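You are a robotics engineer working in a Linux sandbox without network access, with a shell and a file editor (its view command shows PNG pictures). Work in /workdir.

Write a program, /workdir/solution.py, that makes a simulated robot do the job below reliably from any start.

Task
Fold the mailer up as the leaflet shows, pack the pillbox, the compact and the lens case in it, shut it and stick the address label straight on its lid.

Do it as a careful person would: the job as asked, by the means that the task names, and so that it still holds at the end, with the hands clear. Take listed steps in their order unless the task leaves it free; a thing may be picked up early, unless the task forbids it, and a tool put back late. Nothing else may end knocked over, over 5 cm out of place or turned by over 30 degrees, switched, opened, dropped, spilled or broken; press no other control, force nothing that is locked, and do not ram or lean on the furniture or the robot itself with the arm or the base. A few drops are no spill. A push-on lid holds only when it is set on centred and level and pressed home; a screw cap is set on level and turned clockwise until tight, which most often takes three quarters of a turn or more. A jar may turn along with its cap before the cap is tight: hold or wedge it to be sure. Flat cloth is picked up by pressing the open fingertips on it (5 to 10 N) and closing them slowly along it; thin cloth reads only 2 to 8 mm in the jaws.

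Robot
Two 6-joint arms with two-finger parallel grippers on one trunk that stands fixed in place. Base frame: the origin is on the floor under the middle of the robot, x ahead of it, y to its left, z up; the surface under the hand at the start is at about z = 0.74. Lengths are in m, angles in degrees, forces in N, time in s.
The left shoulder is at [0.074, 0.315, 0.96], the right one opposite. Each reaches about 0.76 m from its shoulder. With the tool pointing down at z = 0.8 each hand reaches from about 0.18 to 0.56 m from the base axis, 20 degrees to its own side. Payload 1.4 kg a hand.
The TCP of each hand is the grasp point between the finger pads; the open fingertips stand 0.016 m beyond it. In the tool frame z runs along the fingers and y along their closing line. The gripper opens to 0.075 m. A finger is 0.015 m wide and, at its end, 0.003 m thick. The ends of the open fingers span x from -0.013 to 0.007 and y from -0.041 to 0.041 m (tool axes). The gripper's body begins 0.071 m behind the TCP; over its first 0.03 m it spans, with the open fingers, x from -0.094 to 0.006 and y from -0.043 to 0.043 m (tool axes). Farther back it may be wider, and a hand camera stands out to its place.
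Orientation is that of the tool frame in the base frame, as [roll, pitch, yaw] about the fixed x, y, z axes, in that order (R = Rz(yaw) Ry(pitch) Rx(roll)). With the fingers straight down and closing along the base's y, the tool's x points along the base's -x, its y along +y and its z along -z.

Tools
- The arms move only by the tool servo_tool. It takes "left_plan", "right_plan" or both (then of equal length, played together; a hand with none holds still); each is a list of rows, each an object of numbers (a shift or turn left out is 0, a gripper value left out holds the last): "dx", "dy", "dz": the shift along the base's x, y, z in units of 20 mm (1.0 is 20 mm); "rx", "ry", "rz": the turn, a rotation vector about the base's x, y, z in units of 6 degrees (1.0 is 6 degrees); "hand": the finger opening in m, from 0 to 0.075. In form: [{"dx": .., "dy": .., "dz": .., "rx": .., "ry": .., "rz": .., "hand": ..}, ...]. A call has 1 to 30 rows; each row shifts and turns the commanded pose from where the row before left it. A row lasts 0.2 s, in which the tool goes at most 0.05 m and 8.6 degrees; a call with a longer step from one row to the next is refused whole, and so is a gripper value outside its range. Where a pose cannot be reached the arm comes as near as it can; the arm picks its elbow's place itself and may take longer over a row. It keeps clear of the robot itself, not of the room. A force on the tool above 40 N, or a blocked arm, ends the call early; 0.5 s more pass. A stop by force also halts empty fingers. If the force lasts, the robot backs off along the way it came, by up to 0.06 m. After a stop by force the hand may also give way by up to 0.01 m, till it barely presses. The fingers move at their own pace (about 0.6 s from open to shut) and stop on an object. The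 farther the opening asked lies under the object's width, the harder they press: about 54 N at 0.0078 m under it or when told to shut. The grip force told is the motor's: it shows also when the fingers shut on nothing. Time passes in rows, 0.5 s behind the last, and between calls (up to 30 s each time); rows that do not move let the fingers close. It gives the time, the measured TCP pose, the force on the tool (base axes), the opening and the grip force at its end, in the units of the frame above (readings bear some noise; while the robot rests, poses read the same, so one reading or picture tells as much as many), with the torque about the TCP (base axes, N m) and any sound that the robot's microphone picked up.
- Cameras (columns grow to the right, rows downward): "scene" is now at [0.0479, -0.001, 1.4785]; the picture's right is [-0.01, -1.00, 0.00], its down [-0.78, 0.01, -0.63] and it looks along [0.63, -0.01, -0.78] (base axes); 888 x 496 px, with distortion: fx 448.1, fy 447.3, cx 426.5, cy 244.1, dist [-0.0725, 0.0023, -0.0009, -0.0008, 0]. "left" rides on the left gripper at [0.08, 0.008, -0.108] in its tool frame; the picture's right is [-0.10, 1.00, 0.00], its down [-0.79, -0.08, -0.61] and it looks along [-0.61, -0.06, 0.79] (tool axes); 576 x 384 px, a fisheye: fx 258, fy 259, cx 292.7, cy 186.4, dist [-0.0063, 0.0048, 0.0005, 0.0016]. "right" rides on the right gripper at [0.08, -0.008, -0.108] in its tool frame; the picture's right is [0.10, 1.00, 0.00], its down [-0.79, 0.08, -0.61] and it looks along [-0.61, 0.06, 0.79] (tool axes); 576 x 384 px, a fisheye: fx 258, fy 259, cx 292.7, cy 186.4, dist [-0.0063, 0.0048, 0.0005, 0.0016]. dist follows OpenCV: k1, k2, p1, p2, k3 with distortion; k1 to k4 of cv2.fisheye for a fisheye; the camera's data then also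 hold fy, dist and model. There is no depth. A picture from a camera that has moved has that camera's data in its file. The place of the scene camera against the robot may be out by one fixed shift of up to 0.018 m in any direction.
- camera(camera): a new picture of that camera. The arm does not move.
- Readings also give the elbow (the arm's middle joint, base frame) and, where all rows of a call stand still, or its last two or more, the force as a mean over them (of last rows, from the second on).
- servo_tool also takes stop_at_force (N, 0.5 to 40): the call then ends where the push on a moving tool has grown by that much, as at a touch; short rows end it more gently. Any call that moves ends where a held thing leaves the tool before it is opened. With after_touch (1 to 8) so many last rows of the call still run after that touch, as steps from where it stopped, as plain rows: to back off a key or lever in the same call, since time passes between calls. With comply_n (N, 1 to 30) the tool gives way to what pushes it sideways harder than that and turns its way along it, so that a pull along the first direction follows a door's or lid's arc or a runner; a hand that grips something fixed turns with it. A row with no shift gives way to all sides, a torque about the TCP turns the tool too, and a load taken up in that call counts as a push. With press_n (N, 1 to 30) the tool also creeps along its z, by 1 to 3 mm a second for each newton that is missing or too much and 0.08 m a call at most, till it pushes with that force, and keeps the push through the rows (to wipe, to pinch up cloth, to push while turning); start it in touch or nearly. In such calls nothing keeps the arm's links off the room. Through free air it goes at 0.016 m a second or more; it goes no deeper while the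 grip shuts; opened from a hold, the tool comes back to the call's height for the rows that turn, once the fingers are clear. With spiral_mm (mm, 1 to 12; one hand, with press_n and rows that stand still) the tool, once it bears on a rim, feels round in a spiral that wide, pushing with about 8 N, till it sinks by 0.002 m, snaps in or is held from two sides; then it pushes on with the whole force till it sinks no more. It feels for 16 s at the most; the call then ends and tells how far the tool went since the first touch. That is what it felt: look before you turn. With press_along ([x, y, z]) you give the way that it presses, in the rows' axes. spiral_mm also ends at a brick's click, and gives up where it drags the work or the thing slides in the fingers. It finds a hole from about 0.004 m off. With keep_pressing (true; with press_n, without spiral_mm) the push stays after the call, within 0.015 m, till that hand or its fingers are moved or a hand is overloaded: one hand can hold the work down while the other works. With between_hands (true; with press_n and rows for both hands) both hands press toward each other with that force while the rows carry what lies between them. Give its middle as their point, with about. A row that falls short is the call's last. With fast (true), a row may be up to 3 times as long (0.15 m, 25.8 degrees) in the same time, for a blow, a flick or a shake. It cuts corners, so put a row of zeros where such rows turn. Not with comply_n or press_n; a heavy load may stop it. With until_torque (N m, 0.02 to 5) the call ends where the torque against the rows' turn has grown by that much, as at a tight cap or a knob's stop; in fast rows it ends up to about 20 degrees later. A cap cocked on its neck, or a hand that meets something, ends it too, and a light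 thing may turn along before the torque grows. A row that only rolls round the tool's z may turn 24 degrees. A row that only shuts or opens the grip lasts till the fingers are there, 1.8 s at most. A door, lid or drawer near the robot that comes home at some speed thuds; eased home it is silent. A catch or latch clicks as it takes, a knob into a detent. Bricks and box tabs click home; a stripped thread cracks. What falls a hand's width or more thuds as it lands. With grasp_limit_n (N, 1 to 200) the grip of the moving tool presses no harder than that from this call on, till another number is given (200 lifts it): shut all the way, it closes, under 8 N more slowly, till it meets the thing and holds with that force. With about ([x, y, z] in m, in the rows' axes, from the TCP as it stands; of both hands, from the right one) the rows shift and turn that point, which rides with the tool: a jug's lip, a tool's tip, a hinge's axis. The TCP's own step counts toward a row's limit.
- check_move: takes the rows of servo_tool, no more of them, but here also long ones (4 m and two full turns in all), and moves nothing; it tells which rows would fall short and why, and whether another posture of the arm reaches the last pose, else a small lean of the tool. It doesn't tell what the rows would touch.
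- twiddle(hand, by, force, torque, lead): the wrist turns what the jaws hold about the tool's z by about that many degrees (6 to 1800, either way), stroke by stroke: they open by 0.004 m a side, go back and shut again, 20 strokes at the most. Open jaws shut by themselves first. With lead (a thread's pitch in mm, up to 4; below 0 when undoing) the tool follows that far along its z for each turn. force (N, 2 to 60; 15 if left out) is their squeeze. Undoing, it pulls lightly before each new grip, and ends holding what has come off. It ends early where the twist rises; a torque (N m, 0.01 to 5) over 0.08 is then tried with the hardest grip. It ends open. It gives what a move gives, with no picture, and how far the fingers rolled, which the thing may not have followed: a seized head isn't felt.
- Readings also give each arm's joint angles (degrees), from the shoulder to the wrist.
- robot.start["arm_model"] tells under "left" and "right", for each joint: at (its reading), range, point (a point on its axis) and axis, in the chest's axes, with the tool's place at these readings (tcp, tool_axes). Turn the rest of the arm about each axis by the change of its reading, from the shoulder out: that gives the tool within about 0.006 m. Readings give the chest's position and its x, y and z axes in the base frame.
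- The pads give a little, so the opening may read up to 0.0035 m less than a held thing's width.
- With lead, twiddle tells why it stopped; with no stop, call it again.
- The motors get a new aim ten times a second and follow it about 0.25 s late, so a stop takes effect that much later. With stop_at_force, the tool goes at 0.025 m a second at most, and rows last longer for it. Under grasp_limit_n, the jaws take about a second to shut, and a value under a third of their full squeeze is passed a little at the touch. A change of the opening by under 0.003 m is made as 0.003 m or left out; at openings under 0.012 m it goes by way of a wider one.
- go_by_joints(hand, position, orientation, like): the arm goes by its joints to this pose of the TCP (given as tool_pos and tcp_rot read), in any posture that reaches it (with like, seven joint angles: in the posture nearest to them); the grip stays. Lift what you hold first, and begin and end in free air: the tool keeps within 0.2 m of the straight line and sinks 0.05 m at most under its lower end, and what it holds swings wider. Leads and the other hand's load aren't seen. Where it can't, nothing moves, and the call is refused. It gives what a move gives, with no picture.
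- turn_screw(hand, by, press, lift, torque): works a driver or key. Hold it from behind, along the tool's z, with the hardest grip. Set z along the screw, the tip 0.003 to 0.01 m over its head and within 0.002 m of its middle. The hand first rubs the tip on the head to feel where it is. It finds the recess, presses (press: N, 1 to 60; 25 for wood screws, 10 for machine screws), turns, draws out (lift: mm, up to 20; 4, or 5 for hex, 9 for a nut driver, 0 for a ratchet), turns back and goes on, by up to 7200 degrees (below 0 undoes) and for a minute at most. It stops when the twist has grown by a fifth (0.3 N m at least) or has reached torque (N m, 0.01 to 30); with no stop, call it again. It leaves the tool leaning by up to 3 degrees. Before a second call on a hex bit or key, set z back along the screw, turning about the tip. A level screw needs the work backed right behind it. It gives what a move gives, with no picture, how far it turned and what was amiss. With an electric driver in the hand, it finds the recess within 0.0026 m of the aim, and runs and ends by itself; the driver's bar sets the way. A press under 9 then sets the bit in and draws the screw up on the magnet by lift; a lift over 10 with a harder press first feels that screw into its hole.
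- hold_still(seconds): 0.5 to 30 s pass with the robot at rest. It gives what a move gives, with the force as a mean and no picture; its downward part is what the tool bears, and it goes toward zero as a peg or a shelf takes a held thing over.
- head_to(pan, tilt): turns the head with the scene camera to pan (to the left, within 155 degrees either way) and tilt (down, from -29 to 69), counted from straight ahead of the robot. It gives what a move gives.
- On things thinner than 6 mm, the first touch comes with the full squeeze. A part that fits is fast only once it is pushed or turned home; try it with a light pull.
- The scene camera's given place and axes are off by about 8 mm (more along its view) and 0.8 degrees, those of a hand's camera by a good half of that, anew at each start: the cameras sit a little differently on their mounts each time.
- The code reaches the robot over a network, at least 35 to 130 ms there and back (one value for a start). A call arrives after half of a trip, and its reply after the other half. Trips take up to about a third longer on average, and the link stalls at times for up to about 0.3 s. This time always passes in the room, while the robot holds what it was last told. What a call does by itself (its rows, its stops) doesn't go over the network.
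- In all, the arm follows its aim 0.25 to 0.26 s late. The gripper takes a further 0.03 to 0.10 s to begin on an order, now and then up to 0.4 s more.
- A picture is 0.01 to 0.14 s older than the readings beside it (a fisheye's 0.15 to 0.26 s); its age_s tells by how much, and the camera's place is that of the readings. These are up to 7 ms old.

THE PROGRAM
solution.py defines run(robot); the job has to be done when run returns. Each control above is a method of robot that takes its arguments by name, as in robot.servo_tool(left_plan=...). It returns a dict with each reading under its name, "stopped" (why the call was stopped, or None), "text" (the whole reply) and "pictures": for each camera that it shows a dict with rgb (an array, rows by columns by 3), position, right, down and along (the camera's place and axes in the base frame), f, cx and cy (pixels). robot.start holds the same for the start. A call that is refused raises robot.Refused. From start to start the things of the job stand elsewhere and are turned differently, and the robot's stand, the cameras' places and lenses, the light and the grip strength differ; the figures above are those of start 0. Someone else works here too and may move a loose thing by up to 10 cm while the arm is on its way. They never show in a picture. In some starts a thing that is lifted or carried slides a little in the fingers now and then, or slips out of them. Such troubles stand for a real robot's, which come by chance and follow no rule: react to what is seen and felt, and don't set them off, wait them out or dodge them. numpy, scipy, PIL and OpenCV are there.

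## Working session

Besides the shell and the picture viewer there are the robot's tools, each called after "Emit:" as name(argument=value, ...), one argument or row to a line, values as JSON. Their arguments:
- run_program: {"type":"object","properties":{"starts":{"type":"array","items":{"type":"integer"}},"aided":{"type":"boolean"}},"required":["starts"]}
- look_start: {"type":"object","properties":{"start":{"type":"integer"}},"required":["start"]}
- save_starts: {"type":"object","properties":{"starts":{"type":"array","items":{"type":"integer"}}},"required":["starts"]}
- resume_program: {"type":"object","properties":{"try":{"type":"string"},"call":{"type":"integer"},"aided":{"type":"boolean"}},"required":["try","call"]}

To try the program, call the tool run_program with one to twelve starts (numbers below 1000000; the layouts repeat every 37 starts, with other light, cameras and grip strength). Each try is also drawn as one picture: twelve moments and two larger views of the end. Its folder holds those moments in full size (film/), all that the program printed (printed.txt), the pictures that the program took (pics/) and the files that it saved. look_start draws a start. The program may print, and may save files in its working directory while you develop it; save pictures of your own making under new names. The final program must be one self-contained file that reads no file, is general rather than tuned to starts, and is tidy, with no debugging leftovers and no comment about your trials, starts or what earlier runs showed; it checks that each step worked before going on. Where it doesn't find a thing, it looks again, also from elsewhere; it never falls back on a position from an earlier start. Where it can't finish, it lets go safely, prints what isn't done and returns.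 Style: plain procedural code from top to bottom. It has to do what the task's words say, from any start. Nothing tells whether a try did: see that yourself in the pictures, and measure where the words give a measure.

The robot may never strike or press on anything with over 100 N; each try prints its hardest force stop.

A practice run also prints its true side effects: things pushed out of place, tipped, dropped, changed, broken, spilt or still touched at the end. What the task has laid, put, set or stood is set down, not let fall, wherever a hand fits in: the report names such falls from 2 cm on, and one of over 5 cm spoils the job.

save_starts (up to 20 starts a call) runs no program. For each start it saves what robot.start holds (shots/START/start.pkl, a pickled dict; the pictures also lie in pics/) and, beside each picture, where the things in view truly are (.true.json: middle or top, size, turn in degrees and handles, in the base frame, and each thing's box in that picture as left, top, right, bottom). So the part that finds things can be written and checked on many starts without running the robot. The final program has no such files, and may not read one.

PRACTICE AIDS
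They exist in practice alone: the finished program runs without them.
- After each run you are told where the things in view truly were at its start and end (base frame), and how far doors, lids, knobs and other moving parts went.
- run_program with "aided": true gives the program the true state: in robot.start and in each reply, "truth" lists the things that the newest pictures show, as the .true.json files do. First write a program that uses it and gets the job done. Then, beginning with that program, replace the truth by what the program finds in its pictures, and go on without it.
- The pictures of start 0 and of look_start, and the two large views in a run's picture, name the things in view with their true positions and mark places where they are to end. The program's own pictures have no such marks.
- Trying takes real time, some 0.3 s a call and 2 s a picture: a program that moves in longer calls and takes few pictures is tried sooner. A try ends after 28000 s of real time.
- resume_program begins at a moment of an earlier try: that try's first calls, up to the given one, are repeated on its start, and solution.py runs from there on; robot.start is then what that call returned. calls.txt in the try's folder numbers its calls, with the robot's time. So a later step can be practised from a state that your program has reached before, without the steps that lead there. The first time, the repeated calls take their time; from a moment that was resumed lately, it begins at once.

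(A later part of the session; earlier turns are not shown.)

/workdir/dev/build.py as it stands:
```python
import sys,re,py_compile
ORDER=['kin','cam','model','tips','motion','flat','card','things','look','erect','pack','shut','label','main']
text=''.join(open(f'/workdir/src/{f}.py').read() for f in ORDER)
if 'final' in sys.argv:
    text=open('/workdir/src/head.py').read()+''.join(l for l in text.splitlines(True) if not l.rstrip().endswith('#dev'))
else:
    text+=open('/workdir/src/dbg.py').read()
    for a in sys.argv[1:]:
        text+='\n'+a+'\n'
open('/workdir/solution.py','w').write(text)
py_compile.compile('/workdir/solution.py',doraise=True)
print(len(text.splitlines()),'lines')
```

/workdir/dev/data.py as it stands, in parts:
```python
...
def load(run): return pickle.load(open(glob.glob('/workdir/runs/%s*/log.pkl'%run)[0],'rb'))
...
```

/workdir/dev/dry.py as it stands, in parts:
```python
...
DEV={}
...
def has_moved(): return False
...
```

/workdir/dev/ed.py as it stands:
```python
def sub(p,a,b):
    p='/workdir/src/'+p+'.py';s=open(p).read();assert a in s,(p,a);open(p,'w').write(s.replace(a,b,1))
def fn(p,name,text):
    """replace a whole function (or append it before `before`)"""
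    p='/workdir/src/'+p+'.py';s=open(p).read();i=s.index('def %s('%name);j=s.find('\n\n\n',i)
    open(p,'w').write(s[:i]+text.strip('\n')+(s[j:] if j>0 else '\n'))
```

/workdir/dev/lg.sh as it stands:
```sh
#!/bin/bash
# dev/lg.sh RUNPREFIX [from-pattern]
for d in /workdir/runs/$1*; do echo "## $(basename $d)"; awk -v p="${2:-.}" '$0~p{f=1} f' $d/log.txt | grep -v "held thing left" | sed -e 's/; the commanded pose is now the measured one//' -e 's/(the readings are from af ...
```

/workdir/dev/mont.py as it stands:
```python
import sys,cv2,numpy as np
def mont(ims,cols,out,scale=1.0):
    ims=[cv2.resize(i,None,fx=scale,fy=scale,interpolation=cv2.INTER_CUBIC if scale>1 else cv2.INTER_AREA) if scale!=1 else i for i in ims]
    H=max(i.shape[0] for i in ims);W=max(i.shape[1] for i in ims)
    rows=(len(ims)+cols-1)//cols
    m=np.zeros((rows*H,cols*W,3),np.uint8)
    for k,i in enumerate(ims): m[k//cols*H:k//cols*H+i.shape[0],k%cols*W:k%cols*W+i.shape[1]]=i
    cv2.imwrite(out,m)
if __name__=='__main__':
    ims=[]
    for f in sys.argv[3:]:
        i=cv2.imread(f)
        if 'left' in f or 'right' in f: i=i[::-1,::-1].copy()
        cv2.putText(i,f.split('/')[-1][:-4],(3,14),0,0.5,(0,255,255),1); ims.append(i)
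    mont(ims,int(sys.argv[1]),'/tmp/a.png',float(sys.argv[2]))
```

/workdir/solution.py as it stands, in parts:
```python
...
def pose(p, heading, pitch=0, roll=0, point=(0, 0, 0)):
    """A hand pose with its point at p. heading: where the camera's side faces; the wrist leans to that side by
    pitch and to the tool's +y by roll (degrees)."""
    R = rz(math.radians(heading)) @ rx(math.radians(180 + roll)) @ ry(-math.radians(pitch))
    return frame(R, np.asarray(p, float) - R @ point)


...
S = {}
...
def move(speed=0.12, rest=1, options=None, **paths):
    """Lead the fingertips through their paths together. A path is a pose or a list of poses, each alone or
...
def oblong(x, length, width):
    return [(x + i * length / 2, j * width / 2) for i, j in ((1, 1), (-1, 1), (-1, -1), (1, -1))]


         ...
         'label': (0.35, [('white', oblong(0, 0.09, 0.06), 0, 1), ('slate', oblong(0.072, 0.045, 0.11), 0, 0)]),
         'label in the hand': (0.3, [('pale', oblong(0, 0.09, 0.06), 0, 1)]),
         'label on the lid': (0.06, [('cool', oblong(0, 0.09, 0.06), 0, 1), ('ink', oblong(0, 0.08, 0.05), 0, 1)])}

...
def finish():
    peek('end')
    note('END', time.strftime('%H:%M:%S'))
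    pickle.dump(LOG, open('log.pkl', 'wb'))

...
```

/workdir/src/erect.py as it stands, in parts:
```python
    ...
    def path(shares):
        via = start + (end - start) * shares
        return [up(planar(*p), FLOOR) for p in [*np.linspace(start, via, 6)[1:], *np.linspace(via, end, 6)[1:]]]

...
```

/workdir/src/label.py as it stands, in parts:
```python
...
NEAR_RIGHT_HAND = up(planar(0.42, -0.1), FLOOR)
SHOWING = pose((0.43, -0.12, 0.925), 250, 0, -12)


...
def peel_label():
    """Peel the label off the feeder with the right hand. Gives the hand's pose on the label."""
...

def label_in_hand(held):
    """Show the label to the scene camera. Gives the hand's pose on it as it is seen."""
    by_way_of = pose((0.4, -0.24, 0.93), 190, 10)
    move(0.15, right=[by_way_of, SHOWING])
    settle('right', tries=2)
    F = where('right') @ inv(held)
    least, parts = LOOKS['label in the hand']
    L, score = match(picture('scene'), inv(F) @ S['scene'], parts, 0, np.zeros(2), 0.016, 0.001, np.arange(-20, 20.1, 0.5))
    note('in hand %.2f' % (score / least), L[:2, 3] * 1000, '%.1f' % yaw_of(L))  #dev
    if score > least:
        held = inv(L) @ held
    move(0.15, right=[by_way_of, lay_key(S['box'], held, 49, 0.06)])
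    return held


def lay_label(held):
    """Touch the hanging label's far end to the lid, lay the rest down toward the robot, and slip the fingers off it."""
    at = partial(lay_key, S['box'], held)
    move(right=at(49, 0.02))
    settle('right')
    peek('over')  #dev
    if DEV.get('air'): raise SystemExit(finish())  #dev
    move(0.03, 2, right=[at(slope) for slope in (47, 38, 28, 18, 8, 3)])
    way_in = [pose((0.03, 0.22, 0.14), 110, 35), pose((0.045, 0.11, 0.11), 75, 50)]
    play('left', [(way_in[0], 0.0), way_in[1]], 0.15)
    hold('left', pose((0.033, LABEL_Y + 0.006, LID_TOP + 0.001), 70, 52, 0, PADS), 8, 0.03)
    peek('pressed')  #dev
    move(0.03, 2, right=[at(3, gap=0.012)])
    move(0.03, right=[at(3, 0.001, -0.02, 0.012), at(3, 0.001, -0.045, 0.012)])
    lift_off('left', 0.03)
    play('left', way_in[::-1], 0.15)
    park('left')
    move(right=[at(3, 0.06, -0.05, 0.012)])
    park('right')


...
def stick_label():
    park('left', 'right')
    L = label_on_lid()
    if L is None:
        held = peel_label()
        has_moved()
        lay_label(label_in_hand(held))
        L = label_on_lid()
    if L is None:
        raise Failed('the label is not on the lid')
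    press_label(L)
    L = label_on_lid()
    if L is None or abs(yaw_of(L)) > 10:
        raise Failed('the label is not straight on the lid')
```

Emit:
run_program(
  starts=[39,42,56,65],
  aided=true,
)

```text
start 39: the program ran to its end; ended at 134 s after 81 calls; force stops 0; side effects: lp label is still touched; picture: runs/085_start39/film.png
truly, at the start (base frame, m): mailer middle [0.443, 0.011, 0.741], turned -142.0 degrees; pillbox middle [0.622, 0.494, 0.759], turned 12.0 degrees; mailer inside top [0.445, 0.008, 0.743], turned -142.0 degrees; compact middle [0.638, 0.416, 0.758], turned 12.0 degrees; lens case middle [0.654, 0.337, 0.758], turned 12.0 degrees; address label middle [0.476, -0.362, 0.815], turned -75.0 degrees; label feeder middle [0.513, -0.352, 0.777], turned -75.0 degrees; mailer right lid wing middle [0.472, -0.188, 0.741], turned to 0.0 degrees (shut 90.0, open 0.0); mailer right inner wall middle [0.294, -0.106, 0.741], turned to 0.0 degrees (shut 90.0, open 0.0); mailer right back ear middle [0.41, -0.125, 0.741], turned to 0.0 degrees (shut 90.0, open 0.0); mailer right wall top middle [0.321, -0.084, 0.741], turned to 0.0 degrees (shut 90.0, open 0.0); mailer right outer wall middle [0.349, -0.063, 0.741], turned to -0.0 degrees (shut 90.0, open 0.0); mailer tuck flap middle [0.602, -0.191, 0.741], turned to -0.0 degrees (shut 90.0, open 0.0); mailer lid middle [0.551, -0.126, 0.741], turned to -0.0 degrees (shut 90.0, open 0.0)
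truly, at the end (base frame, m): mailer middle [0.443, 0.011, 0.741], turned -142.0 degrees; pillbox middle [0.622, 0.494, 0.759], turned 12.0 degrees; mailer inside top [0.445, 0.008, 0.743], turned -142.0 degrees; compact middle [0.638, 0.416, 0.758], turned 12.0 degrees; lens case middle [0.654, 0.337, 0.758], turned 12.0 degrees; address label middle [0.435, -0.01, 0.857], turned -92.0 degrees; mailer right outer wall middle [0.349, -0.063, 0.741], turned to -0.0 degrees (shut 90.0, open 0.0); mailer front wall middle [0.389, 0.08, 0.741], turned to 0.0 degrees (shut 90.0, open 0.0); mailer back wall middle [0.497, -0.058, 0.741], turned to -0.0 degrees (shut 90.0, open 0.0); mailer right front ear middle [0.303, 0.012, 0.741], turned to -0.0 degrees (shut 90.0, open 0.0); mailer right wall top middle [0.321, -0.084, 0.741], turned to 0.0 degrees (shut 90.0, open 0.0); mailer right back ear middle [0.41, -0.125, 0.741], turned to 0.0 degrees (shut 90.0, open 0.0); mailer right inner wall middle [0.294, -0.106, 0.741], turned to 0.0 degrees (shut 90.0, open 0.0); mailer left outer wall middle [0.537, 0.085, 0.741], turned to -0.0 degrees (shut 90.0, open 0.0); mailer left front ear middle [0.476, 0.147, 0.741], turned to -0.0 degrees (shut 90.0, open 0.0); mailer left back ear middle [0.583, 0.011, 0.741], turned to 0.0 degrees (shut 90.0, open 0.0)
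truly, parts that move: mailer right lid wing turns from 90 (shut) to 0 (open) degrees: 0 at the start, 0 to 0 on the way, 0 at the end; mailer right inner wall turns from 90 (shut) to 0 (open) degrees: 0 at the start, 0 to 0 on the way, 0 at the end; mailer right back ear turns from 90 (shut) to 0 (open) degrees: 0 at the start, 0 to 0 on the way, 0 at the end; mailer right wall top turns from 90 (shut) to 0 (open) degrees: 0 at the start, 0 to 0 on the way, 0 at the end; mailer right outer wall turns from 90 (shut) to 0 (open) degrees: -0 at the start, -0 to -0 on the way, -0 at the end; mailer tuck flap turns from 90 (shut) to 0 (open) degrees: -0 at the start, -0 to -0 on the way, -0 at the end; mailer lid turns from 90 (shut) to 0 (open) degrees: -0 at the start, -0 to -0 on the way, -0 at the end; mailer left front ear turns from 90 (shut) to 0 (open) degrees: -0 at the start, -0 to -0 on the way, -0 at the end
The mailer is packed, shut and labelled.

start 42: the program ran to its end; ended at 130 s after 79 calls; force stops 0; side effects: lp label is still touched; picture: runs/085_start42/film.png
truly, at the start (base frame, m): mailer middle [0.413, -0.009, 0.741], turned -66.0 degrees; pillbox middle [0.539, 0.242, 0.759], turned -146.0 degrees; mailer inside top [0.417, -0.008, 0.743], turned -66.0 degrees; compact middle [0.494, 0.308, 0.758], turned -146.0 degrees; lens case middle [0.45, 0.375, 0.758], turned -146.0 degrees; address label middle [0.376, -0.458, 0.815], turned -82.0 degrees; label feeder middle [0.414, -0.452, 0.777], turned -82.0 degrees; lost property board middle [0.492, 0.312, 0.745], turned -146.0 degrees; mailer right inner wall middle [0.489, -0.183, 0.741], turned to 0.0 degrees (shut 90.0, open 0.0); mailer right front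 ear middle [0.378, -0.145, 0.741], turned to -0.0 degrees (shut 90.0, open 0.0); mailer right wall top middle [0.475, -0.151, 0.741], turned to 0.0 degrees (shut 90.0, open 0.0); mailer left inner wall middle [0.338, 0.164, 0.741], turned to 0.0 degrees (shut 90.0, open 0.0); mailer right outer wall middle [0.461, -0.119, 0.741], turned to -0.0 degrees (shut 90.0, open 0.0); mailer left wall top middle [0.351, 0.133, 0.741], turned to 0.0 degrees (shut 90.0, open 0.0)
truly, at the end (base frame, m): mailer middle [0.413, -0.009, 0.741], turned -66.0 degrees; pillbox middle [0.539, 0.242, 0.759], turned -146.0 degrees; mailer inside top [0.417, -0.008, 0.743], turned -66.0 degrees; compact middle [0.494, 0.308, 0.758], turned -146.0 degrees; lens case middle [0.45, 0.375, 0.758], turned -146.0 degrees; address label middle [0.428, -0.043, 0.864], turned -89.0 degrees; mailer front wall middle [0.333, -0.044, 0.741], turned to 0.0 degrees (shut 90.0, open 0.0); mailer right outer wall middle [0.461, -0.119, 0.741], turned to -0.0 degrees (shut 90.0, open 0.0); mailer right front ear middle [0.378, -0.145, 0.741], turned to -0.0 degrees (shut 90.0, open 0.0); mailer back wall middle [0.494, 0.026, 0.741], turned to -0.0 degrees (shut 90.0, open 0.0); mailer right wall top middle [0.475, -0.151, 0.741], turned to 0.0 degrees (shut 90.0, open 0.0); mailer right back ear middle [0.537, -0.075, 0.741], turned to 0.0 degrees (shut 90.0, open 0.0); mailer left front ear middle [0.29, 0.057, 0.741], turned to -0.0 degrees (shut 90.0, open 0.0); mailer left outer wall middle [0.365, 0.101, 0.741], turned to -0.0 degrees (shut 90.0, open 0.0); mailer right inner wall middle [0.489, -0.183, 0.741], turned to 0.0 degrees (shut 90.0, open 0.0); mailer left back ear middle [0.449, 0.126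, 0.741], turned to 0.0 degrees (shut 90.0, open 0.0)
truly, parts that move: mailer right inner wall turns from 90 (shut) to 0 (open) degrees: 0 at the start, 0 to 0 on the way, 0 at the end; mailer right front ear turns from 90 (shut) to 0 (open) degrees: -0 at the start, -0 to -0 on the way, -0 at the end; mailer right wall top turns from 90 (shut) to 0 (open) degrees: 0 at the start, 0 to 0 on the way, 0 at the end; mailer left inner wall turns from 90 (shut) to 0 (open) degrees: 0 at the start, 0 to 0 on the way, 0 at the end; mailer right outer wall turns from 90 (shut) to 0 (open) degrees: -0 at the start, -0 to -0 on the way, -0 at the end; mailer left wall top turns from 90 (shut) to 0 (open) degrees: 0 at the start, 0 to 0 on the way, 0 at the end; mailer left outer wall turns from 90 (shut) to 0 (open) degrees: -0 at the start, -0 to -0 on the way, -0 at the end; mailer left front ear turns from 90 (shut) to 0 (open) degrees: -0 at the start, -0 to -0 on the way, -0 at the end
The mailer is packed, shut and labelled.

start 56: the program ran to its end; ended at 134 s after 82 calls; force stops 0; side effects: lp label is still touched; picture: runs/085_start56/film.png
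truly, at the start (base frame, m): mailer middle [0.393, -0.105, 0.741], turned -106.0 degrees; pillbox middle [0.594, 0.358, 0.759], turned -45.0 degrees; mailer inside top [0.397, -0.106, 0.743], turned -106.0 degrees; compact middle [0.538, 0.301, 0.758], turned -45.0 degrees; lens case middle [0.482, 0.244, 0.758], turned -45.0 degrees; address label middle [0.367, -0.476, 0.815], turned -68.0 degrees; mailer right outer wall middle [0.36, -0.22, 0.741], turned to -0.0 degrees (shut 90.0, open 0.0); mailer right front ear middle [0.279, -0.187, 0.741], turned to -0.0 degrees (shut 90.0, open 0.0); mailer right wall top middle [0.35, -0.254, 0.741], turned to 0.0 degrees (shut 90.0, open 0.0); mailer front wall middle [0.309, -0.081, 0.741], turned to 0.0 degrees (shut 90.0, open 0.0); mailer right back ear middle [0.446, -0.235, 0.741], turned to 0.0 degrees (shut 90.0, open 0.0); mailer right inner wall middle [0.34, -0.287, 0.741], turned to 0.0 degrees (shut 90.0, open 0.0); mailer back wall middle [0.478, -0.13, 0.741], turned to -0.0 degrees (shut 90.0, open 0.0); mailer left outer wall middle [0.426, 0.01, 0.741], turned to -0.0 degrees (shut 90.0, open 0.0); mailer right lid wing middle [0.533, -0.25, 0.741], turned to 0.0 degrees (shut 90.0, open 0.0); mailer left front ear middle [0.34, 0.025, 0.741], turned to -0.0 degrees (shut 90.0, open 0.0)
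truly, at the end (base frame, m): mailer middle [0.393, -0.105, 0.741], turned -106.0 degrees; pillbox middle [0.594, 0.358, 0.759], turned -45.0 degrees; mailer inside top [0.397, -0.106, 0.743], turned -106.0 degrees; compact middle [0.538, 0.301, 0.758], turned -45.0 degrees; lens case middle [0.482, 0.244, 0.758], turned -45.0 degrees; address label middle [0.426, -0.079, 0.862], turned -90.0 degrees; mailer back wall middle [0.478, -0.13, 0.741], turned to -0.0 degrees (shut 90.0, open 0.0); mailer front wall middle [0.309, -0.081, 0.741], turned to 0.0 degrees (shut 90.0, open 0.0); mailer left outer wall middle [0.426, 0.01, 0.741], turned to -0.0 degrees (shut 90.0, open 0.0); mailer left back ear middle [0.507, -0.023, 0.741], turned to 0.0 degrees (shut 90.0, open 0.0); mailer left front ear middle [0.34, 0.025, 0.741], turned to -0.0 degrees (shut 90.0, open 0.0); mailer left wall top middle [0.436, 0.044, 0.741], turned to 0.0 degrees (shut 90.0, open 0.0); mailer right outer wall middle [0.36, -0.22, 0.741], turned to -0.0 degrees (shut 90.0, open 0.0); mailer right back ear middle [0.446, -0.235, 0.741], turned to 0.0 degrees (shut 90.0, open 0.0); mailer right front ear middle [0.279, -0.187, 0.741], turned to -0.0 degrees (shut 90.0, open 0.0); mailer left inner wall middle [0.446, 0.077, 0.741], turned to 0.0 degrees (shut 90.0, open 0.0)
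truly, parts that move: mailer right outer wall turns from 90 (shut) to 0 (open) degrees: -0 at the start, -0 to -0 on the way, -0 at the end; mailer right front ear turns from 90 (shut) to 0 (open) degrees: -0 at the start, -0 to -0 on the way, -0 at the end; mailer right wall top turns from 90 (shut) to 0 (open) degrees: 0 at the start, 0 to 0 on the way, 0 at the end; mailer front wall turns from 90 (shut) to 0 (open) degrees: 0 at the start, 0 to 0 on the way, 0 at the end; mailer right back ear turns from 90 (shut) to 0 (open) degrees: 0 at the start, 0 to 0 on the way, 0 at the end; mailer right inner wall turns from 90 (shut) to 0 (open) degrees: 0 at the start, 0 to 0 on the way, 0 at the end; mailer back wall turns from 90 (shut) to 0 (open) degrees: -0 at the start, -0 to -0 on the way, -0 at the end; mailer left outer wall turns from 90 (shut) to 0 (open) degrees: -0 at the start, -0 to -0 on the way, -0 at the end
The mailer is packed, shut and labelled.

start 65: the program ran to its end; ended at 137 s after 83 calls; force stops 0; side effects: lp label is still touched; picture: runs/085_start65/film.png
truly, at the start (base frame, m): mailer middle [0.361, 0.04, 0.741], turned -131.0 degrees; pillbox middle [0.457, 0.363, 0.759], turned -103.0 degrees; mailer inside top [0.364, 0.038, 0.743], turned -131.0 degrees; compact middle [0.379, 0.381, 0.758], turned -103.0 degrees; lens case middle [0.301, 0.399, 0.758], turned -103.0 degrees; address label middle [0.357, -0.364, 0.815], turned -61.0 degrees; label feeder middle [0.39, -0.345, 0.777], turned -61.0 degrees; lost property board middle [0.374, 0.382, 0.745], turned -103.0 degrees; mailer left front ear middle [0.368, 0.18, 0.741], turned to -0.0 degrees (shut 90.0, open 0.0); mailer right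 lid wing middle [0.427, -0.15, 0.741], turned to 0.0 degrees (shut 90.0, open 0.0); mailer left inner wall middle [0.485, 0.183, 0.741], turned to 0.0 degrees (shut 90.0, open 0.0); mailer left wall top middle [0.463, 0.157, 0.741], turned to 0.0 degrees (shut 90.0, open 0.0); mailer front wall middle [0.295, 0.098, 0.741], turned to 0.0 degrees (shut 90.0, open 0.0); mailer left outer wall middle [0.44, 0.131, 0.741], turned to -0.0 degrees (shut 90.0, open 0.0); mailer right inner wall middle [0.237, -0.102, 0.741], turned to 0.0 degrees (shut 90.0, open 0.0); mailer right back ear middle [0.354, -0.099, 0.741], turned to 0.0 degrees (shut 90.0, open 0.0)
truly, at the end (base frame, m): mailer middle [0.361, 0.04, 0.741], turned -131.0 degrees; pillbox middle [0.457, 0.363, 0.759], turned -103.0 degrees; mailer inside top [0.364, 0.038, 0.743], turned -131.0 degrees; compact middle [0.379, 0.381, 0.758], turned -103.0 degrees; lens case middle [0.301, 0.399, 0.758], turned -103.0 degrees; address label middle [0.439, -0.119, 0.858], turned -91.0 degrees; mailer right lid wing middle [0.427, -0.15, 0.741], turned to 0.0 degrees (shut 90.0, open 0.0); mailer right back ear middle [0.354, -0.099, 0.741], turned to 0.0 degrees (shut 90.0, open 0.0); mailer lid middle [0.492, -0.074, 0.741], turned to -0.0 degrees (shut 90.0, open 0.0); mailer back wall middle [0.427, -0.018, 0.741], turned to -0.0 degrees (shut 90.0, open 0.0); mailer right outer wall middle [0.282, -0.05, 0.741], turned to -0.0 degrees (shut 90.0, open 0.0); mailer tuck flap middle [0.555, -0.129, 0.741], turned to -0.0 degrees (shut 90.0, open 0.0); mailer right wall top middle [0.259, -0.076, 0.741], turned to 0.0 degrees (shut 90.0, open 0.0); mailer right inner wall middle [0.237, -0.102, 0.741],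 turned to 0.0 degrees (shut 90.0, open 0.0); label feeder middle [0.39, -0.345, 0.777], turned -61.0 degrees; mailer left lid wing middle [0.559, 0.001, 0.741], turned to 0.0 degrees (shut 90.0, open 0.0)
truly, parts that move: mailer left front ear turns from 90 (shut) to 0 (open) degrees: -0 at the start, -0 to -0 on the way, -0 at the end; mailer right lid wing turns from 90 (shut) to 0 (open) degrees: 0 at the start, 0 to 0 on the way, 0 at the end; mailer left inner wall turns from 90 (shut) to 0 (open) degrees: 0 at the start, 0 to 0 on the way, 0 at the end; mailer left wall top turns from 90 (shut) to 0 (open) degrees: 0 at the start, 0 to 0 on the way, 0 at the end; mailer front wall turns from 90 (shut) to 0 (open) degrees: 0 at the start, 0 to 0 on the way, 0 at the end; mailer left outer wall turns from 90 (shut) to 0 (open) degrees: -0 at the start, -0 to -0 on the way, -0 at the end; mailer right inner wall turns from 90 (shut) to 0 (open) degrees: 0 at the start, 0 to 0 on the way, 0 at the end; mailer right back ear turns from 90 (shut) to 0 (open) degrees: 0 at the start, 0 to 0 on the way, 0 at the end
The mailer is packed, shut and labelled.
```

```bash
cd /workdir; bash dev/lg.sh 085 '= air' 170; python3 - <<'E'
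import sys,pickle,glob,cv2
sys.path.append('/workdir/dev')
from mont import mont
ims=[]
for d in sorted(glob.glob('runs/085*')):
    L=pickle.load(open(d+'/log.pkl','rb'))
    ks=[k for k,e in enumerate(L) if e['tag']=='over'][0]
    e=L[ks-1];i=cv2.imdecode(e['pic']['rgb'],1)[...,::-1]
    ims.append(i[120:330,400:680].copy())
mont(ims,2,'/tmp/a.png',2.2)
E
```

```text
## 085_start39
52/91 ===== air 23:05:41
53/91 spot label 2.35 [ 478. -359.  815.] 16 err [ 2.2 -2.7] 1
57/96 CHECK every row is in reach
57/96 pinch (270, -10) 45 False
58/96 hover label 2.08 [-5. -3.  0.] 0.0 err [-2.8 -5.7] 1
67/109   pic 20 right under |
70/116 peeled 0.0003 0.47
74/124 in hand 0.00 [-12. -16.] 13.5
79/134   pic 23 scene over | label [ 11.6 -19.2 116. ] yaw 50 tilt 50
79/134 RESULT [ 14.8 -14.3 115.5] yaw -2 50
80/134   pic 24 right over | label [ 11.6 -19.2 116. ] yaw 50 tilt 50
80/134 RESULT [ 14.8 -14.3 115.5] yaw -2 50
81/134   pic 25 scene end | label [ 11.6 -19.2 116. ] yaw 50 tilt 50
81/134 END 23:06:46
## 085_start42
54/92 ===== air 23:05:41
55/92 spot label 2.46 [ 359. -471.  815.] 7 err [-19.4  -4.1] -2
58/96 CHECK every row is in reach
58/96 pinch (90, -30) 45 False
59/96 hover label 2.25 [0. 4. 0.] 1.0 err [-19.4  -0.1] -0
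67/108   pic 20 right under |
70/114 peeled 0.0003 0.43
73/122 in hand 0.09 [ 10. -13.] -4.5
77/130   pic 23 scene over | label [  0.8 -37.6 123. ] yaw -23 tilt 50
77/130 RESULT [ 11.4 -16.9 122.5] yaw 1 50
78/130   pic 24 right over | label [ -0.1 -37.2 123. ] yaw -23 tilt 50
78/130 RESULT [ 10.4 -16.9 122.5] yaw 1 50
79/130   pic 25 scene end | label [ -0.1 -37.2 123. ] yaw -23 tilt 50
79/130 END 23:06:40
## 085_start56
54/93 ===== air 23:05:43
55/93 spot label 2.13 [ 364. -487.  815.] 22 err [-5.2 -4.5] 0
59/98 CHECK every row is in reach
59/98 pinch (90, -22) 45 False
60/98 hover label 1.86 [-2.  2.  0.] 0.0 err [-7.2 -2.5] 0
67/109   pic 20 right under |
70/116 peeled 0.0003 0.37
74/124 in hand 0.01 [11. 16.] -19.5
80/134   pic 23 scene over | label [ 24.6  34.1 121. ] yaw 16 tilt 51
80/134 RESULT [  8.2 -15.5 120.5] yaw 0 51
81/134   pic 24 right over | label [ 24.6  34.1 121. ] yaw 16 tilt 51
81/134 RESULT [  8.2 -15.5 120.5] yaw 0 51
82/134   pic 25 scene end | label [ 24.6  34.1 121. ] yaw 16 tilt 51
82/134 END 23:06:46
## 085_start65
54/95 ===== air 23:05:44
55/95 spot label 2.00 [ 359. -362.  815.] 31 err [ 3.3 -3. ] 2
58/98 CHECK every row is in reach
58/98 pinch (90, -22) 45 True
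59/98 hover label 2.04 [-10.  -5.   0.] -0.5 err [-6.7 -8. ] 1
68/112   pic 20 right under |
71/118 peeled 0.0003 0.00
75/126 in hand 0.00 [ 16. -16.] -2.5
81/137   pic 23 scene over |
81/137 RESULT [ 17.7 -14.  115.5] yaw -1 51
82/137   pic 24 right over |
82/137 RESULT [ 17.7 -14.  116.5] yaw -1 51
83/137   pic 25 scene end |
83/137 END 23:06:45
```

View /tmp/a.png

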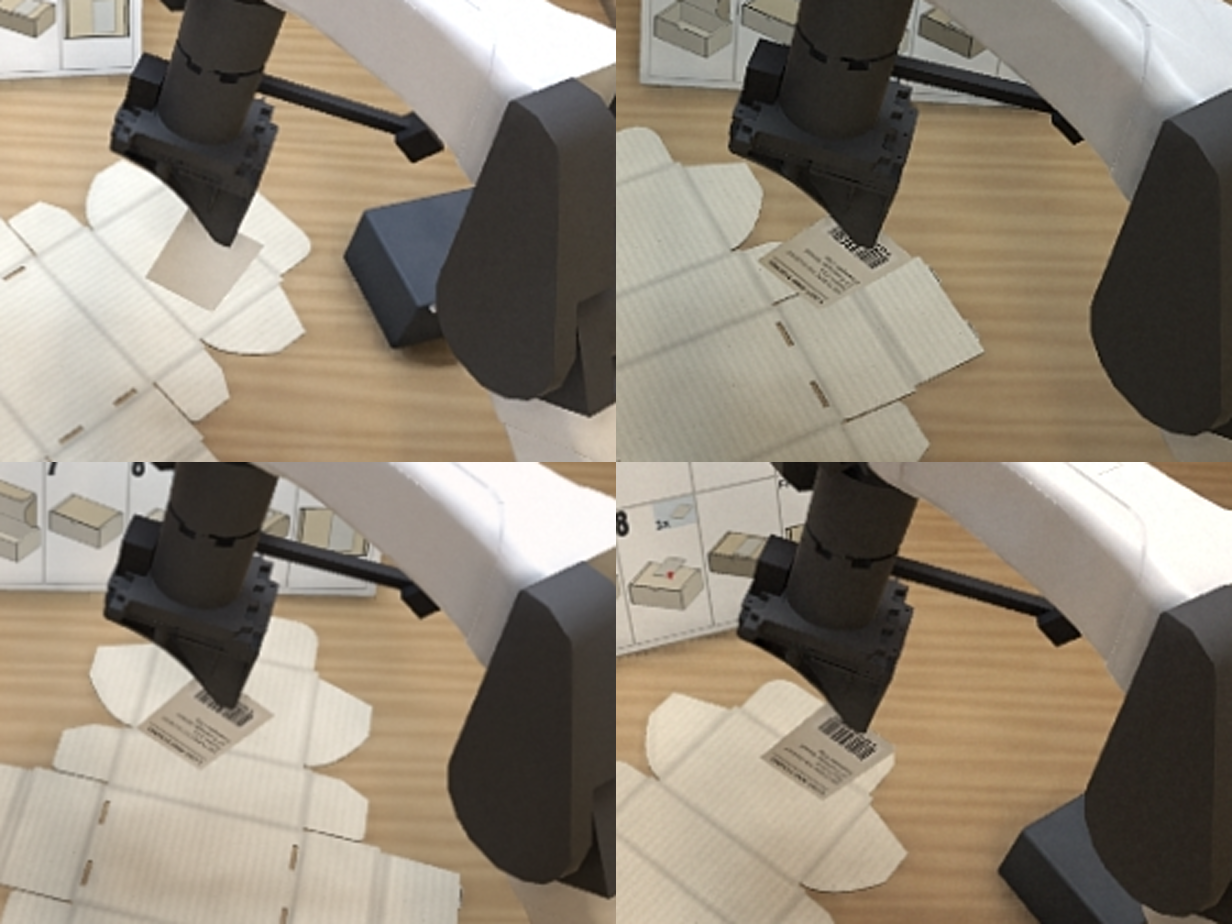

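```bash
cd /workdir && python3 - <<'E'
exec(open('/workdir/dev/ed.py').read())
s=open('/workdir/src/label.py').read()
i=s.index('def label_in_hand');j=s.index('def lay_label')
s=s[:i]+s[j:]
s=s.replace("SHOWING = pose((0.43, -0.12, 0.925), 250, 0, -12)\n","")
s=s.replace("        held = peel_label()\n        has_moved()\n        lay_label(label_in_hand(held))\n","        lay_label(peel_label())\n")
s=s.replace("""    at = partial(lay_key, S['box'], held)
    move(right=at(49, 0.02))
""","""    has_moved()
    at = partial(lay_key, S['box'], held)
    move(right=[at(49, 0.06), at(49, 0.02)])
""")
s=s.replace("    if DEV.get('air'): raise SystemExit(finish())  #dev\n","")
open('/workdir/src/label.py','w').write(s)
sub('things',"         'label in the hand': (0.3, [('pale', oblong(0, 0.09, 0.06), 0, 1)]),\n","")
open('/workdir/src/head.py','w').write('''"""Fold a mailer up, pack three things in it, shut it and stick its address label on.

The arms and cameras are first calibrated on the flat blank. From then on the scene camera follows the mailer with a
model of its panels; each step looks at what it has done, and is tried again if that falls short.
"""
''')
E
python3 dev/dry.py 0 17 19 2>&1 | sed -e 's/\[\[.*array([^)]*),), //' | cut -c1-200; python3 dev/build.py final && python3 -m pyflakes solution.py 2>&1 | head; python3 dev/build.py
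```

```text
0 yaw 1 ((270, -10), 45, False)] {} 629 s
17 yaw -4 ((90, -22), 45, True)] {} 653 s
19 yaw -16 ((90, -22), 45, False)] {} 631 s
1948 lines
python3.13: No module named pyflakes
2148 lines
```

Emit:
run_program(
  starts=[128,130,143,112],
  aided=true,
)

```text
start 128: the program ran to its end; ended at 1322 s after 781 calls; force stops 0; side effects: none; picture: runs/086_start128/film.png
truly, at the start (base frame, m): mailer middle [0.438, 0.067, 0.741], turned -94.0 degrees; pillbox middle [0.68, 0.264, 0.759], turned -148.0 degrees; mailer inside top [0.442, 0.067, 0.743], turned -94.0 degrees; compact middle [0.638, 0.332, 0.758], turned -148.0 degrees; lens case middle [0.595, 0.4, 0.758], turned -148.0 degrees; address label middle [0.494, -0.39, 0.815], turned -67.0 degrees; mailer right front ear middle [0.343, -0.036, 0.741], turned to -0.0 degrees (shut 90.0, open 0.0); mailer front wall middle [0.351, 0.074, 0.741], turned to 0.0 degrees (shut 90.0, open 0.0); mailer right outer wall middle [0.429, -0.053, 0.741], turned to -0.0 degrees (shut 90.0, open 0.0); mailer right wall top middle [0.426, -0.088, 0.741], turned to 0.0 degrees (shut 90.0, open 0.0); mailer right inner wall middle [0.424, -0.122, 0.741], turned to 0.0 degrees (shut 90.0, open 0.0); mailer right back ear middle [0.516, -0.05, 0.741], turned to 0.0 degrees (shut 90.0, open 0.0); mailer left front ear middle [0.36, 0.183, 0.741], turned to -0.0 degrees (shut 90.0, open 0.0); mailer back wall middle [0.526, 0.06, 0.741], turned to -0.0 degrees (shut 90.0, open 0.0); mailer left outer wall middle [0.448, 0.186, 0.741], turned to -0.0 degrees (shut 90.0, open 0.0); mailer left wall top middle [0.45, 0.221, 0.741], turned to 0.0 degrees (shut 90.0, open 0.0)
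truly, at the end (base frame, m): address label middle [0.427, -0.111, 0.804], turned -91.0 degrees; mailer right wall top middle [0.424, -0.177, 0.805], turned to 85.6 degrees (shut 90.0, open 0.0); label feeder middle [0.529, -0.375, 0.777], turned -67.0 degrees; mailer right outer wall middle [0.424, -0.181, 0.773], turned to 89.6 degrees (shut 90.0, open 0.0); mailer right inner wall middle [0.424, -0.174, 0.774], turned to 93.8 degrees (shut 90.0, open 0.0); mailer right lid wing middle [0.425, -0.168, 0.779], turned to 93.1 degrees (shut 90.0, open 0.0); mailer lid middle [0.426, -0.092, 0.802], turned to 91.5 degrees (shut 90.0, open 0.0); mailer front wall middle [0.368, -0.091, 0.773], turned to 89.4 degrees (shut 90.0, open 0.0); mailer tuck flap middle [0.371, -0.092, 0.772], turned to 88.1 degrees (shut 90.0, open 0.0)
truly, parts that move: mailer right front ear turns from 90 (shut) to 0 (open) degrees: -0 at the start, -76.7 to 166.6 on the way, 89.5 at the end; mailer front wall turns from 90 (shut) to 0 (open) degrees: 0 at the start, -39.3 to 160.6 on the way, 89.4 at the end; mailer right outer wall turns from 90 (shut) to 0 (open) degrees: -0 at the start, -1.2 to 90.4 on the way, 89.6 at the end; mailer right wall top turns from 90 (shut) to 0 (open) degrees: 0 at the start, 0 to 88.2 on the way, 85.6 at the end; mailer right inner wall turns from 90 (shut) to 0 (open) degrees: 0 at the start, -0.2 to 137.1 on the way, 93.8 at the end; mailer right back ear turns from 90 (shut) to 0 (open) degrees: 0 at the start, 0 to 159.7 on the way, 89.5 at the end; mailer left front ear turns from 90 (shut) to 0 (open) degrees: -0 at the start, -76.7 to 166.7 on the way, 89.8 at the end; mailer back wall turns from 90 (shut) to 0 (open) degrees: -0 at the start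, -0 to 114.8 on the way, 90.9 at the end
The mailer is packed, shut and labelled.

start 130: the program ran to its end; ended at 1225 s after 759 calls; force stops 1, the hardest at 40 N; side effects: none; picture: runs/086_start130/film.png
truly, at the start (base frame, m): mailer middle [0.393, -0.105, 0.741], turned -106.0 degrees; pillbox middle [0.594, 0.358, 0.759], turned -45.0 degrees; mailer inside top [0.397, -0.106, 0.743], turned -106.0 degrees; compact middle [0.538, 0.301, 0.758], turned -45.0 degrees; lens case middle [0.482, 0.244, 0.758], turned -45.0 degrees; address label middle [0.367, -0.476, 0.815], turned -68.0 degrees; mailer front wall middle [0.309, -0.081, 0.741], turned to 0.0 degrees (shut 90.0, open 0.0); mailer right front ear middle [0.279, -0.187, 0.741], turned to -0.0 degrees (shut 90.0, open 0.0); mailer left front ear middle [0.34, 0.025, 0.741], turned to -0.0 degrees (shut 90.0, open 0.0); mailer right outer wall middle [0.36, -0.22, 0.741], turned to -0.0 degrees (shut 90.0, open 0.0); mailer right wall top middle [0.35, -0.254, 0.741], turned to 0.0 degrees (shut 90.0, open 0.0); mailer left outer wall middle [0.426, 0.01, 0.741], turned to -0.0 degrees (shut 90.0, open 0.0); mailer right inner wall middle [0.34, -0.287, 0.741], turned to 0.0 degrees (shut 90.0, open 0.0); mailer back wall middle [0.478, -0.13, 0.741], turned to -0.0 degrees (shut 90.0, open 0.0); mailer left wall top middle [0.436, 0.044, 0.741], turned to 0.0 degrees (shut 90.0, open 0.0); mailer right back ear middle [0.446, -0.235, 0.741], turned to 0.0 degrees (shut 90.0, open 0.0)
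truly, at the end (base frame, m): mailer middle [0.415, -0.09, 0.741], turned -90.0 degrees; address label middle [0.406, -0.11, 0.804], turned -91.0 degrees; label feeder middle [0.402, -0.462, 0.777], turned -68.0 degrees; mailer right wall top middle [0.415, -0.175, 0.805], turned to 86.5 degrees (shut 90.0, open 0.0); mailer right outer wall middle [0.415, -0.178, 0.773], turned to 89.6 degrees (shut 90.0, open 0.0); mailer right inner wall middle [0.415, -0.171, 0.774], turned to 92.8 degrees (shut 90.0, open 0.0); mailer right lid wing middle [0.416, -0.166, 0.779], turned to 92.8 degrees (shut 90.0, open 0.0); lost property board middle [0.535, 0.297, 0.745], turned -45.0 degrees; mailer lid middle [0.415, -0.09, 0.802], turned to 91.4 degrees (shut 90.0, open 0.0); mailer front wall middle [0.358, -0.09, 0.773], turned to 89.4 degrees (shut 90.0, open 0.0); mailer tuck flap middle [0.361, -0.09, 0.772], turned to 88.2 degrees (shut 90.0, open 0.0); mailer back wall middle [0.471, -0.089, 0.773], turned to 91.0 degrees (shut 90.0, open 0.0)
truly, parts that move: mailer front wall turns from 90 (shut) to 0 (open) degrees: 0 at the start, -40.2 to 159.4 on the way, 89.4 at the end; mailer right front ear turns from 90 (shut) to 0 (open) degrees: -0 at the start, -72.4 to 168.9 on the way, 89.5 at the end; mailer left front ear turns from 90 (shut) to 0 (open) degrees: -0 at the start, -72.4 to 166.6 on the way, 89.7 at the end; mailer right outer wall turns from 90 (shut) to 0 (open) degrees: -0 at the start, -1.5 to 90.4 on the way, 89.6 at the end; mailer right wall top turns from 90 (shut) to 0 (open) degrees: 0 at the start, 0 to 88.9 on the way, 86.5 at the end; mailer left outer wall turns from 90 (shut) to 0 (open) degrees: -0 at the start, -1.8 to 90.5 on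 the way, 89.6 at the end; mailer right inner wall turns from 90 (shut) to 0 (open) degrees: 0 at the start, -0.1 to 124.4 on the way, 92.8 at the end; mailer back wall turns from 90 (shut) to 0 (open) degrees: -0 at the start, -0.2 to 111.4 on the way, 91 at the end
The mailer is packed, shut and labelled.

start 143: the program ran to its end; ended at 1321 s after 787 calls; force stops 0; side effects: none; picture: runs/086_start143/film.png
truly, at the start (base frame, m): mailer middle [0.454, -0.112, 0.741], turned -63.0 degrees; pillbox middle [0.626, 0.339, 0.759], turned -75.0 degrees; mailer inside top [0.458, -0.11, 0.743], turned -63.0 degrees; compact middle [0.549, 0.318, 0.758], turned -75.0 degrees; lens case middle [0.472, 0.298, 0.758], turned -75.0 degrees; address label middle [0.44, -0.454, 0.815], turned -98.0 degrees; mailer left inner wall middle [0.369, 0.057, 0.741], turned to 0.0 degrees (shut 90.0, open 0.0); label feeder middle [0.477, -0.459, 0.777], turned -98.0 degrees; mailer left wall top middle [0.385, 0.027, 0.741], turned to 0.0 degrees (shut 90.0, open 0.0); mailer left outer wall middle [0.4, -0.004, 0.741], turned to -0.0 degrees (shut 90.0, open 0.0); mailer left front ear middle [0.327, -0.052, 0.741], turned to -0.0 degrees (shut 90.0, open 0.0); mailer left back ear middle [0.482, 0.026, 0.741], turned to 0.0 degrees (shut 90.0, open 0.0); mailer left lid wing middle [0.565, 0.056, 0.741], turned to 0.0 degrees (shut 90.0, open 0.0); mailer front wall middle [0.376, -0.151, 0.741], turned to 0.0 degrees (shut 90.0, open 0.0); mailer right front ear middle [0.426, -0.249, 0.741], turned to -0.0 degrees (shut 90.0, open 0.0); mailer back wall middle [0.533, -0.072, 0.741], turned to -0.0 degrees (shut 90.0, open 0.0)
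truly, at the end (base frame, m): address label middle [0.414, -0.068, 0.804], turned -91.0 degrees; label feeder middle [0.478, -0.459, 0.777], turned -98.0 degrees; mailer right wall top middle [0.413, -0.133, 0.805], turned to 89.4 degrees (shut 90.0, open 0.0); lost property board middle [0.544, 0.317, 0.745], turned -75.0 degrees; mailer right outer wall middle [0.413, -0.137, 0.773], turned to 89.6 degrees (shut 90.0, open 0.0); mailer right inner wall middle [0.413, -0.129, 0.774], turned to 90.0 degrees (shut 90.0, open 0.0)
truly, parts that move: mailer left inner wall turns from 90 (shut) to 0 (open) degrees: 0 at the start, -0.1 to 137 on the way, 92.4 at the end; mailer left wall top turns from 90 (shut) to 0 (open) degrees: 0 at the start, -0.1 to 88.1 on the way, 86.9 at the end; mailer left outer wall turns from 90 (shut) to 0 (open) degrees: -0 at the start, -1.5 to 90.5 on the way, 89.6 at the end; mailer left front ear turns from 90 (shut) to 0 (open) degrees: -0 at the start, -77.5 to 162.6 on the way, 89.5 at the end; mailer left back ear turns from 90 (shut) to 0 (open) degrees: 0 at the start, -0.1 to 163.9 on the way, 90 at the end; mailer left lid wing turns from 90 (shut) to 0 (open) degrees: 0 at the start, -0.6 to 162.8 on the way, 92.2 at the end; mailer front wall turns from 90 (shut) to 0 (open) degrees: 0 at the start, -40.5 to 160.9 on the way, 89.4 at the end; mailer right front ear turns from 90 (shut) to 0 (open) degrees: -0 at the start, -77.5 to 167.3 on the way, 89.5 at the end
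The mailer is packed, shut and labelled.

start 112: the program ran to its end; ended at 1240 s after 774 calls; force stops 0; side effects: none; picture: runs/086_start112/film.png
truly, at the start (base frame, m): mailer middle [0.467, -0.1, 0.741], turned -35.0 degrees; pillbox middle [0.566, 0.264, 0.759], turned -82.0 degrees; mailer inside top [0.47, -0.097, 0.743], turned -35.0 degrees; compact middle [0.486, 0.253, 0.758], turned -82.0 degrees; lens case middle [0.407, 0.241, 0.758], turned -82.0 degrees; address label middle [0.466, -0.494, 0.815], turned -92.0 degrees; label feeder middle [0.504, -0.495, 0.777], turned -92.0 degrees; lost property board middle [0.481, 0.252, 0.745], turned -82.0 degrees; mailer right front ear middle [0.509, -0.234, 0.741], turned to -0.0 degrees (shut 90.0, open 0.0); mailer front wall middle [0.418, -0.172, 0.741], turned to 0.0 degrees (shut 90.0, open 0.0)
truly, at the end (base frame, m): address label middle [0.416, -0.085, 0.804], turned -94.0 degrees; label feeder middle [0.504, -0.495, 0.777], turned -92.0 degrees; mailer right wall top middle [0.418, -0.153, 0.805], turned to 86.3 degrees (shut 90.0, open 0.0); mailer right outer wall middle [0.418, -0.157, 0.773], turned to 89.6 degrees (shut 90.0, open 0.0); mailer right inner wall middle [0.418, -0.149, 0.774], turned to 93.1 degrees (shut 90.0, open 0.0); lost property board middle [0.481, 0.252, 0.745], turned -82.0 degrees; mailer lid middle [0.422, -0.068, 0.802], turned to 91.5 degrees (shut 90.0, open 0.0); mailer front wall middle [0.365, -0.066, 0.773], turned to 89.4 degrees (shut 90.0, open 0.0); mailer tuck flap middle [0.368, -0.066, 0.772], turned to 88.1 degrees (shut 90.0, open 0.0)
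truly, parts that move: mailer right front ear turns from 90 (shut) to 0 (open) degrees: -0 at the start, -75.6 to 170.5 on the way, 89.5 at the end; mailer front wall turns from 90 (shut) to 0 (open) degrees: 0 at the start, -40.8 to 160.3 on the way, 89.4 at the end; mailer left front ear turns from 90 (shut) to 0 (open) degrees: -0 at the start, -75.6 to 167.8 on the way, 89.5 at the end; mailer left wall top turns from 90 (shut) to 0 (open) degrees: 0 at the start, -0.1 to 88.2 on the way, 87.2 at the end; mailer left inner wall turns from 90 (shut) to 0 (open) degrees: 0 at the start, -0.1 to 139.3 on the way, 92.2 at the end; mailer left back ear turns from 90 (shut) to 0 (open) degrees: 0 at the start, -0.1 to 156.5 on the way, 89.9 at the end; mailer left outer wall turns from 90 (shut) to 0 (open) degrees: -0 at the start, -1.4 to 90.5 on the way, 89.6 at the end; mailer left lid wing turns from 90 (shut) to 0 (open) degrees: 0 at the start, -0.7 to 162.8 on the way, 91.5 at the end
The mailer is packed, shut and labelled.
```

```bash
cd /workdir; for d in runs/086*; do echo "## $d"; grep -E "TROUBLE|SAID (stopped|left hand|right hand)|packed|on lid|put back|heard|label \[|pinch|lw=.*\(|rw=.*\(|lid=9" $d/log.txt | grep -v "held thing" | cut -c1-150; done
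```

```text
## runs/086_start112
382/677 SAID heard: click, click
436/763 SAID heard: click, click
457/794 put back [13.4 14.2] 0.3000000000000001
501/864 packed pillbox 2.45 [32.  -4.1] 88.75 out -19.6
534/908 packed compact 2.77 [ 5.8 29. ] 0.3499999999999999 out -16.0
567/954 packed lens case 1.20 [-14. -35.] 95.05000000000001 out -7.0
603/994 >> 111 pinched left at [ 45.9  43.  130.2] off [-4.1  2.2 -3.1] rot [0.9 1.6 0.3] Fz 0.0 g 0.016 0.7 [162.5, 3.8, 2.8]
609/1007 look 112 q 0.45/0.45 err [-3.7  1.5] 0 lw=97() lid=2(1) tuck=3(2)
645/1049 >> 122 pinched right at [ 47.7 -43.7 129.1] off [-2.3 -2.9 -4.3] rot [-0.8  1.  -0.6] Fz 0.5 g 0.0167 0.4 [163.8, 3.5, 3.2]
651/1062 look 123 q 0.45/0.45 err [-3.7  1.8] 1 rw=92(91) lid=3(1) tuck=1(1)
716/1146 on lid 0.66 [-12.6  60.7] -3.0 err [-61.8 487.2] -2
721/1153 pinch (270, -10) 45 False
757/1213 on lid 3.86 [ -1.5 -18.1] -0.8 err [-1.   0.9] 2
773/1238 on lid 3.87 [ -1.4 -18.1] -0.7 err [-1.2  0.7] 2
## runs/086_start128
356/660 SAID heard: click, click
409/754 SAID heard: click, click
468/846 TROUBLE the pillbox has slipped from the fingers
508/913 packed pillbox 1.96 [29.1 -2. ] 85.9 out -21.3
541/960 packed compact 1.87 [-7.1 32.8] 2.0 out -12.2
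573/1007 packed lens case 1.24 [-12.  -31.4] -91.25000000000001 out -10.6
609/1051 >> 118 pinched left at [ 48.   43.4 129.8] off [-2.   2.7 -3.6] rot [0.7 1.  0.6] Fz -0.1 g 0.0162 0.4 [166.0, 4.4, 2.0]
615/1064 look 119 q 0.43/0.43 err [-1. -1.] 0 lw=93(94) lid=2() tuck=2()
647/1107 >> 129 pinched right at [ 44.6 -43.9 129.2] off [-5.5 -3.1 -4.1] rot [-1.   1.9 -0.5] Fz 1.3 g 0.0167 0.2 [162.2, 4.5, 2.0]
653/1120 look 130 q 0.40/0.40 err [-1.2 -0.8] -1 rw=92(94) lid=3() tuck=-2()
717/1208 on lid 0.11 [26.7 45.5] 56.5 err [-44.7 430.4] 30
722/1215 pinch (90, -22) 45 True
764/1294 on lid 4.93 [  6.2 -17.9] -0.8 err [ 2.5 -1.6] -0
780/1320 on lid 4.96 [  6.3 -17.9] -0.5 err [ 2.2 -0.6] -0
## runs/086_start130
358/640 SAID heard: click, click
403/715 SAID stopped in row 5 (left hand): the force on the tool passed its limit at 40 N (the readings are from after the stop); the commanded pose i
414/730 SAID heard: click, click
463/806 put back [12.7 13.4] -1.6000000000000005
477/828 packed pillbox 2.65 [32.  -6.1] 89.9 out -17.9
509/871 packed compact 2.68 [ 6.1 29. ] -0.2 out -16.0
540/914 packed lens case 1.30 [-12. -36.] 94.95000000000002 out -6.1
576/955 >> 111 pinched left at [ 44.3  43.7 130.2] off [-5.7  2.9 -3.1] rot [1.1 2.1 0.3] Fz 0.1 g 0.0162 1.1 [164.8, 4.5, 1.5]
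582/968 look 112 q 0.34/0.34 err [0.1 0.1] 0 lw=100() lid=3(1) tuck=-2(2)
618/1011 >> 122 pinched right at [ 47.6 -42.7 129.6] off [-2.4 -1.9 -3.8] rot [-0.8  0.8 -0.2] Fz -0.8 g 0.0156 0.8 [166.9, 4.3, 2.4]
624/1023 look 123 q 0.32/0.32 err [-1.6  0. ] -1 rw=97(93) lid=-7(1) tuck=0(1)
692/1113 on lid 0.15 [26.7 11.8] 85.8 err [ 69.6 426.6] 62
697/1119 pinch (90, -22) 45 True
724/1164   pic 150 scene over | label [  6. -19. 121.] yaw -2 tilt 51
733/1181   pic 151 scene pressed | box 417 -89 0 tilt 0 label [ -5. -19.  74.] yaw -2 tilt 1
742/1198 on lid 2.47 [ -7.9 -23. ] -2.2 err [-1.2  0.2] -2
758/1223 on lid 2.46 [ -9.9 -23.1] -2.7 err [-3.2  0.2] -2
759/1223   pic 156 scene end | label [ -9. -20.  63.] yaw -1 tilt 2
## runs/086_start143
365/676 SAID heard: click, click
427/779 SAID heard: click, click
430/783 SAID left hand out of reach, approached as far as the arm can: row 1 (row 1: the arm can't take that pose from this posture; short by 0.0 m an
447/809 put back [18.5  0.8] 2.35
512/915 packed pillbox 2.12 [32.   0.9] 90.8 out -23.0
542/959 packed compact 2.08 [-3.3 29. ] 0.5499999999999999 out -16.0
575/1008 packed lens case 1.23 [-11.9 -36. ] 96.20000000000002 out -6.1
610/1051 >> 114 pinched left at [ 47.5  41.8 130.1] off [-2.5  1.  -3.2] rot [0.5 1.2 0.3] Fz 1.0 g 0.0164 0.5 [162.7, 3.5, 3.1]
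616/1064 look 115 q 0.45/0.45 err [-3.3 -0.1] 2 lw=91(92) lid=2() tuck=2(2)
652/1110 >> 125 pinched right at [ 50.  -44.  129.9] off [-0.1 -3.2 -3.5] rot [-0.9  1.  -0.7] Fz -1.2 g 0.0163 1.1 [168.3, 3.7, 3.5]
658/1123 look 126 q 0.43/0.43 err [-3.  -0.2] 2 rw=97(95) lid=3() tuck=-2(2)
728/1220 on lid 0.26 [16.8 60.1] 12.7 err [-11.  466.4] 20
732/1226 pinch (270, -10) 45 False
770/1292 on lid 4.52 [  1.1 -20. ] 0.7 err [-1.7  0.2] 2
786/1319 on lid 4.60 [  1.1 -20. ] 0.7 err [-1.7  0.2] 2
```

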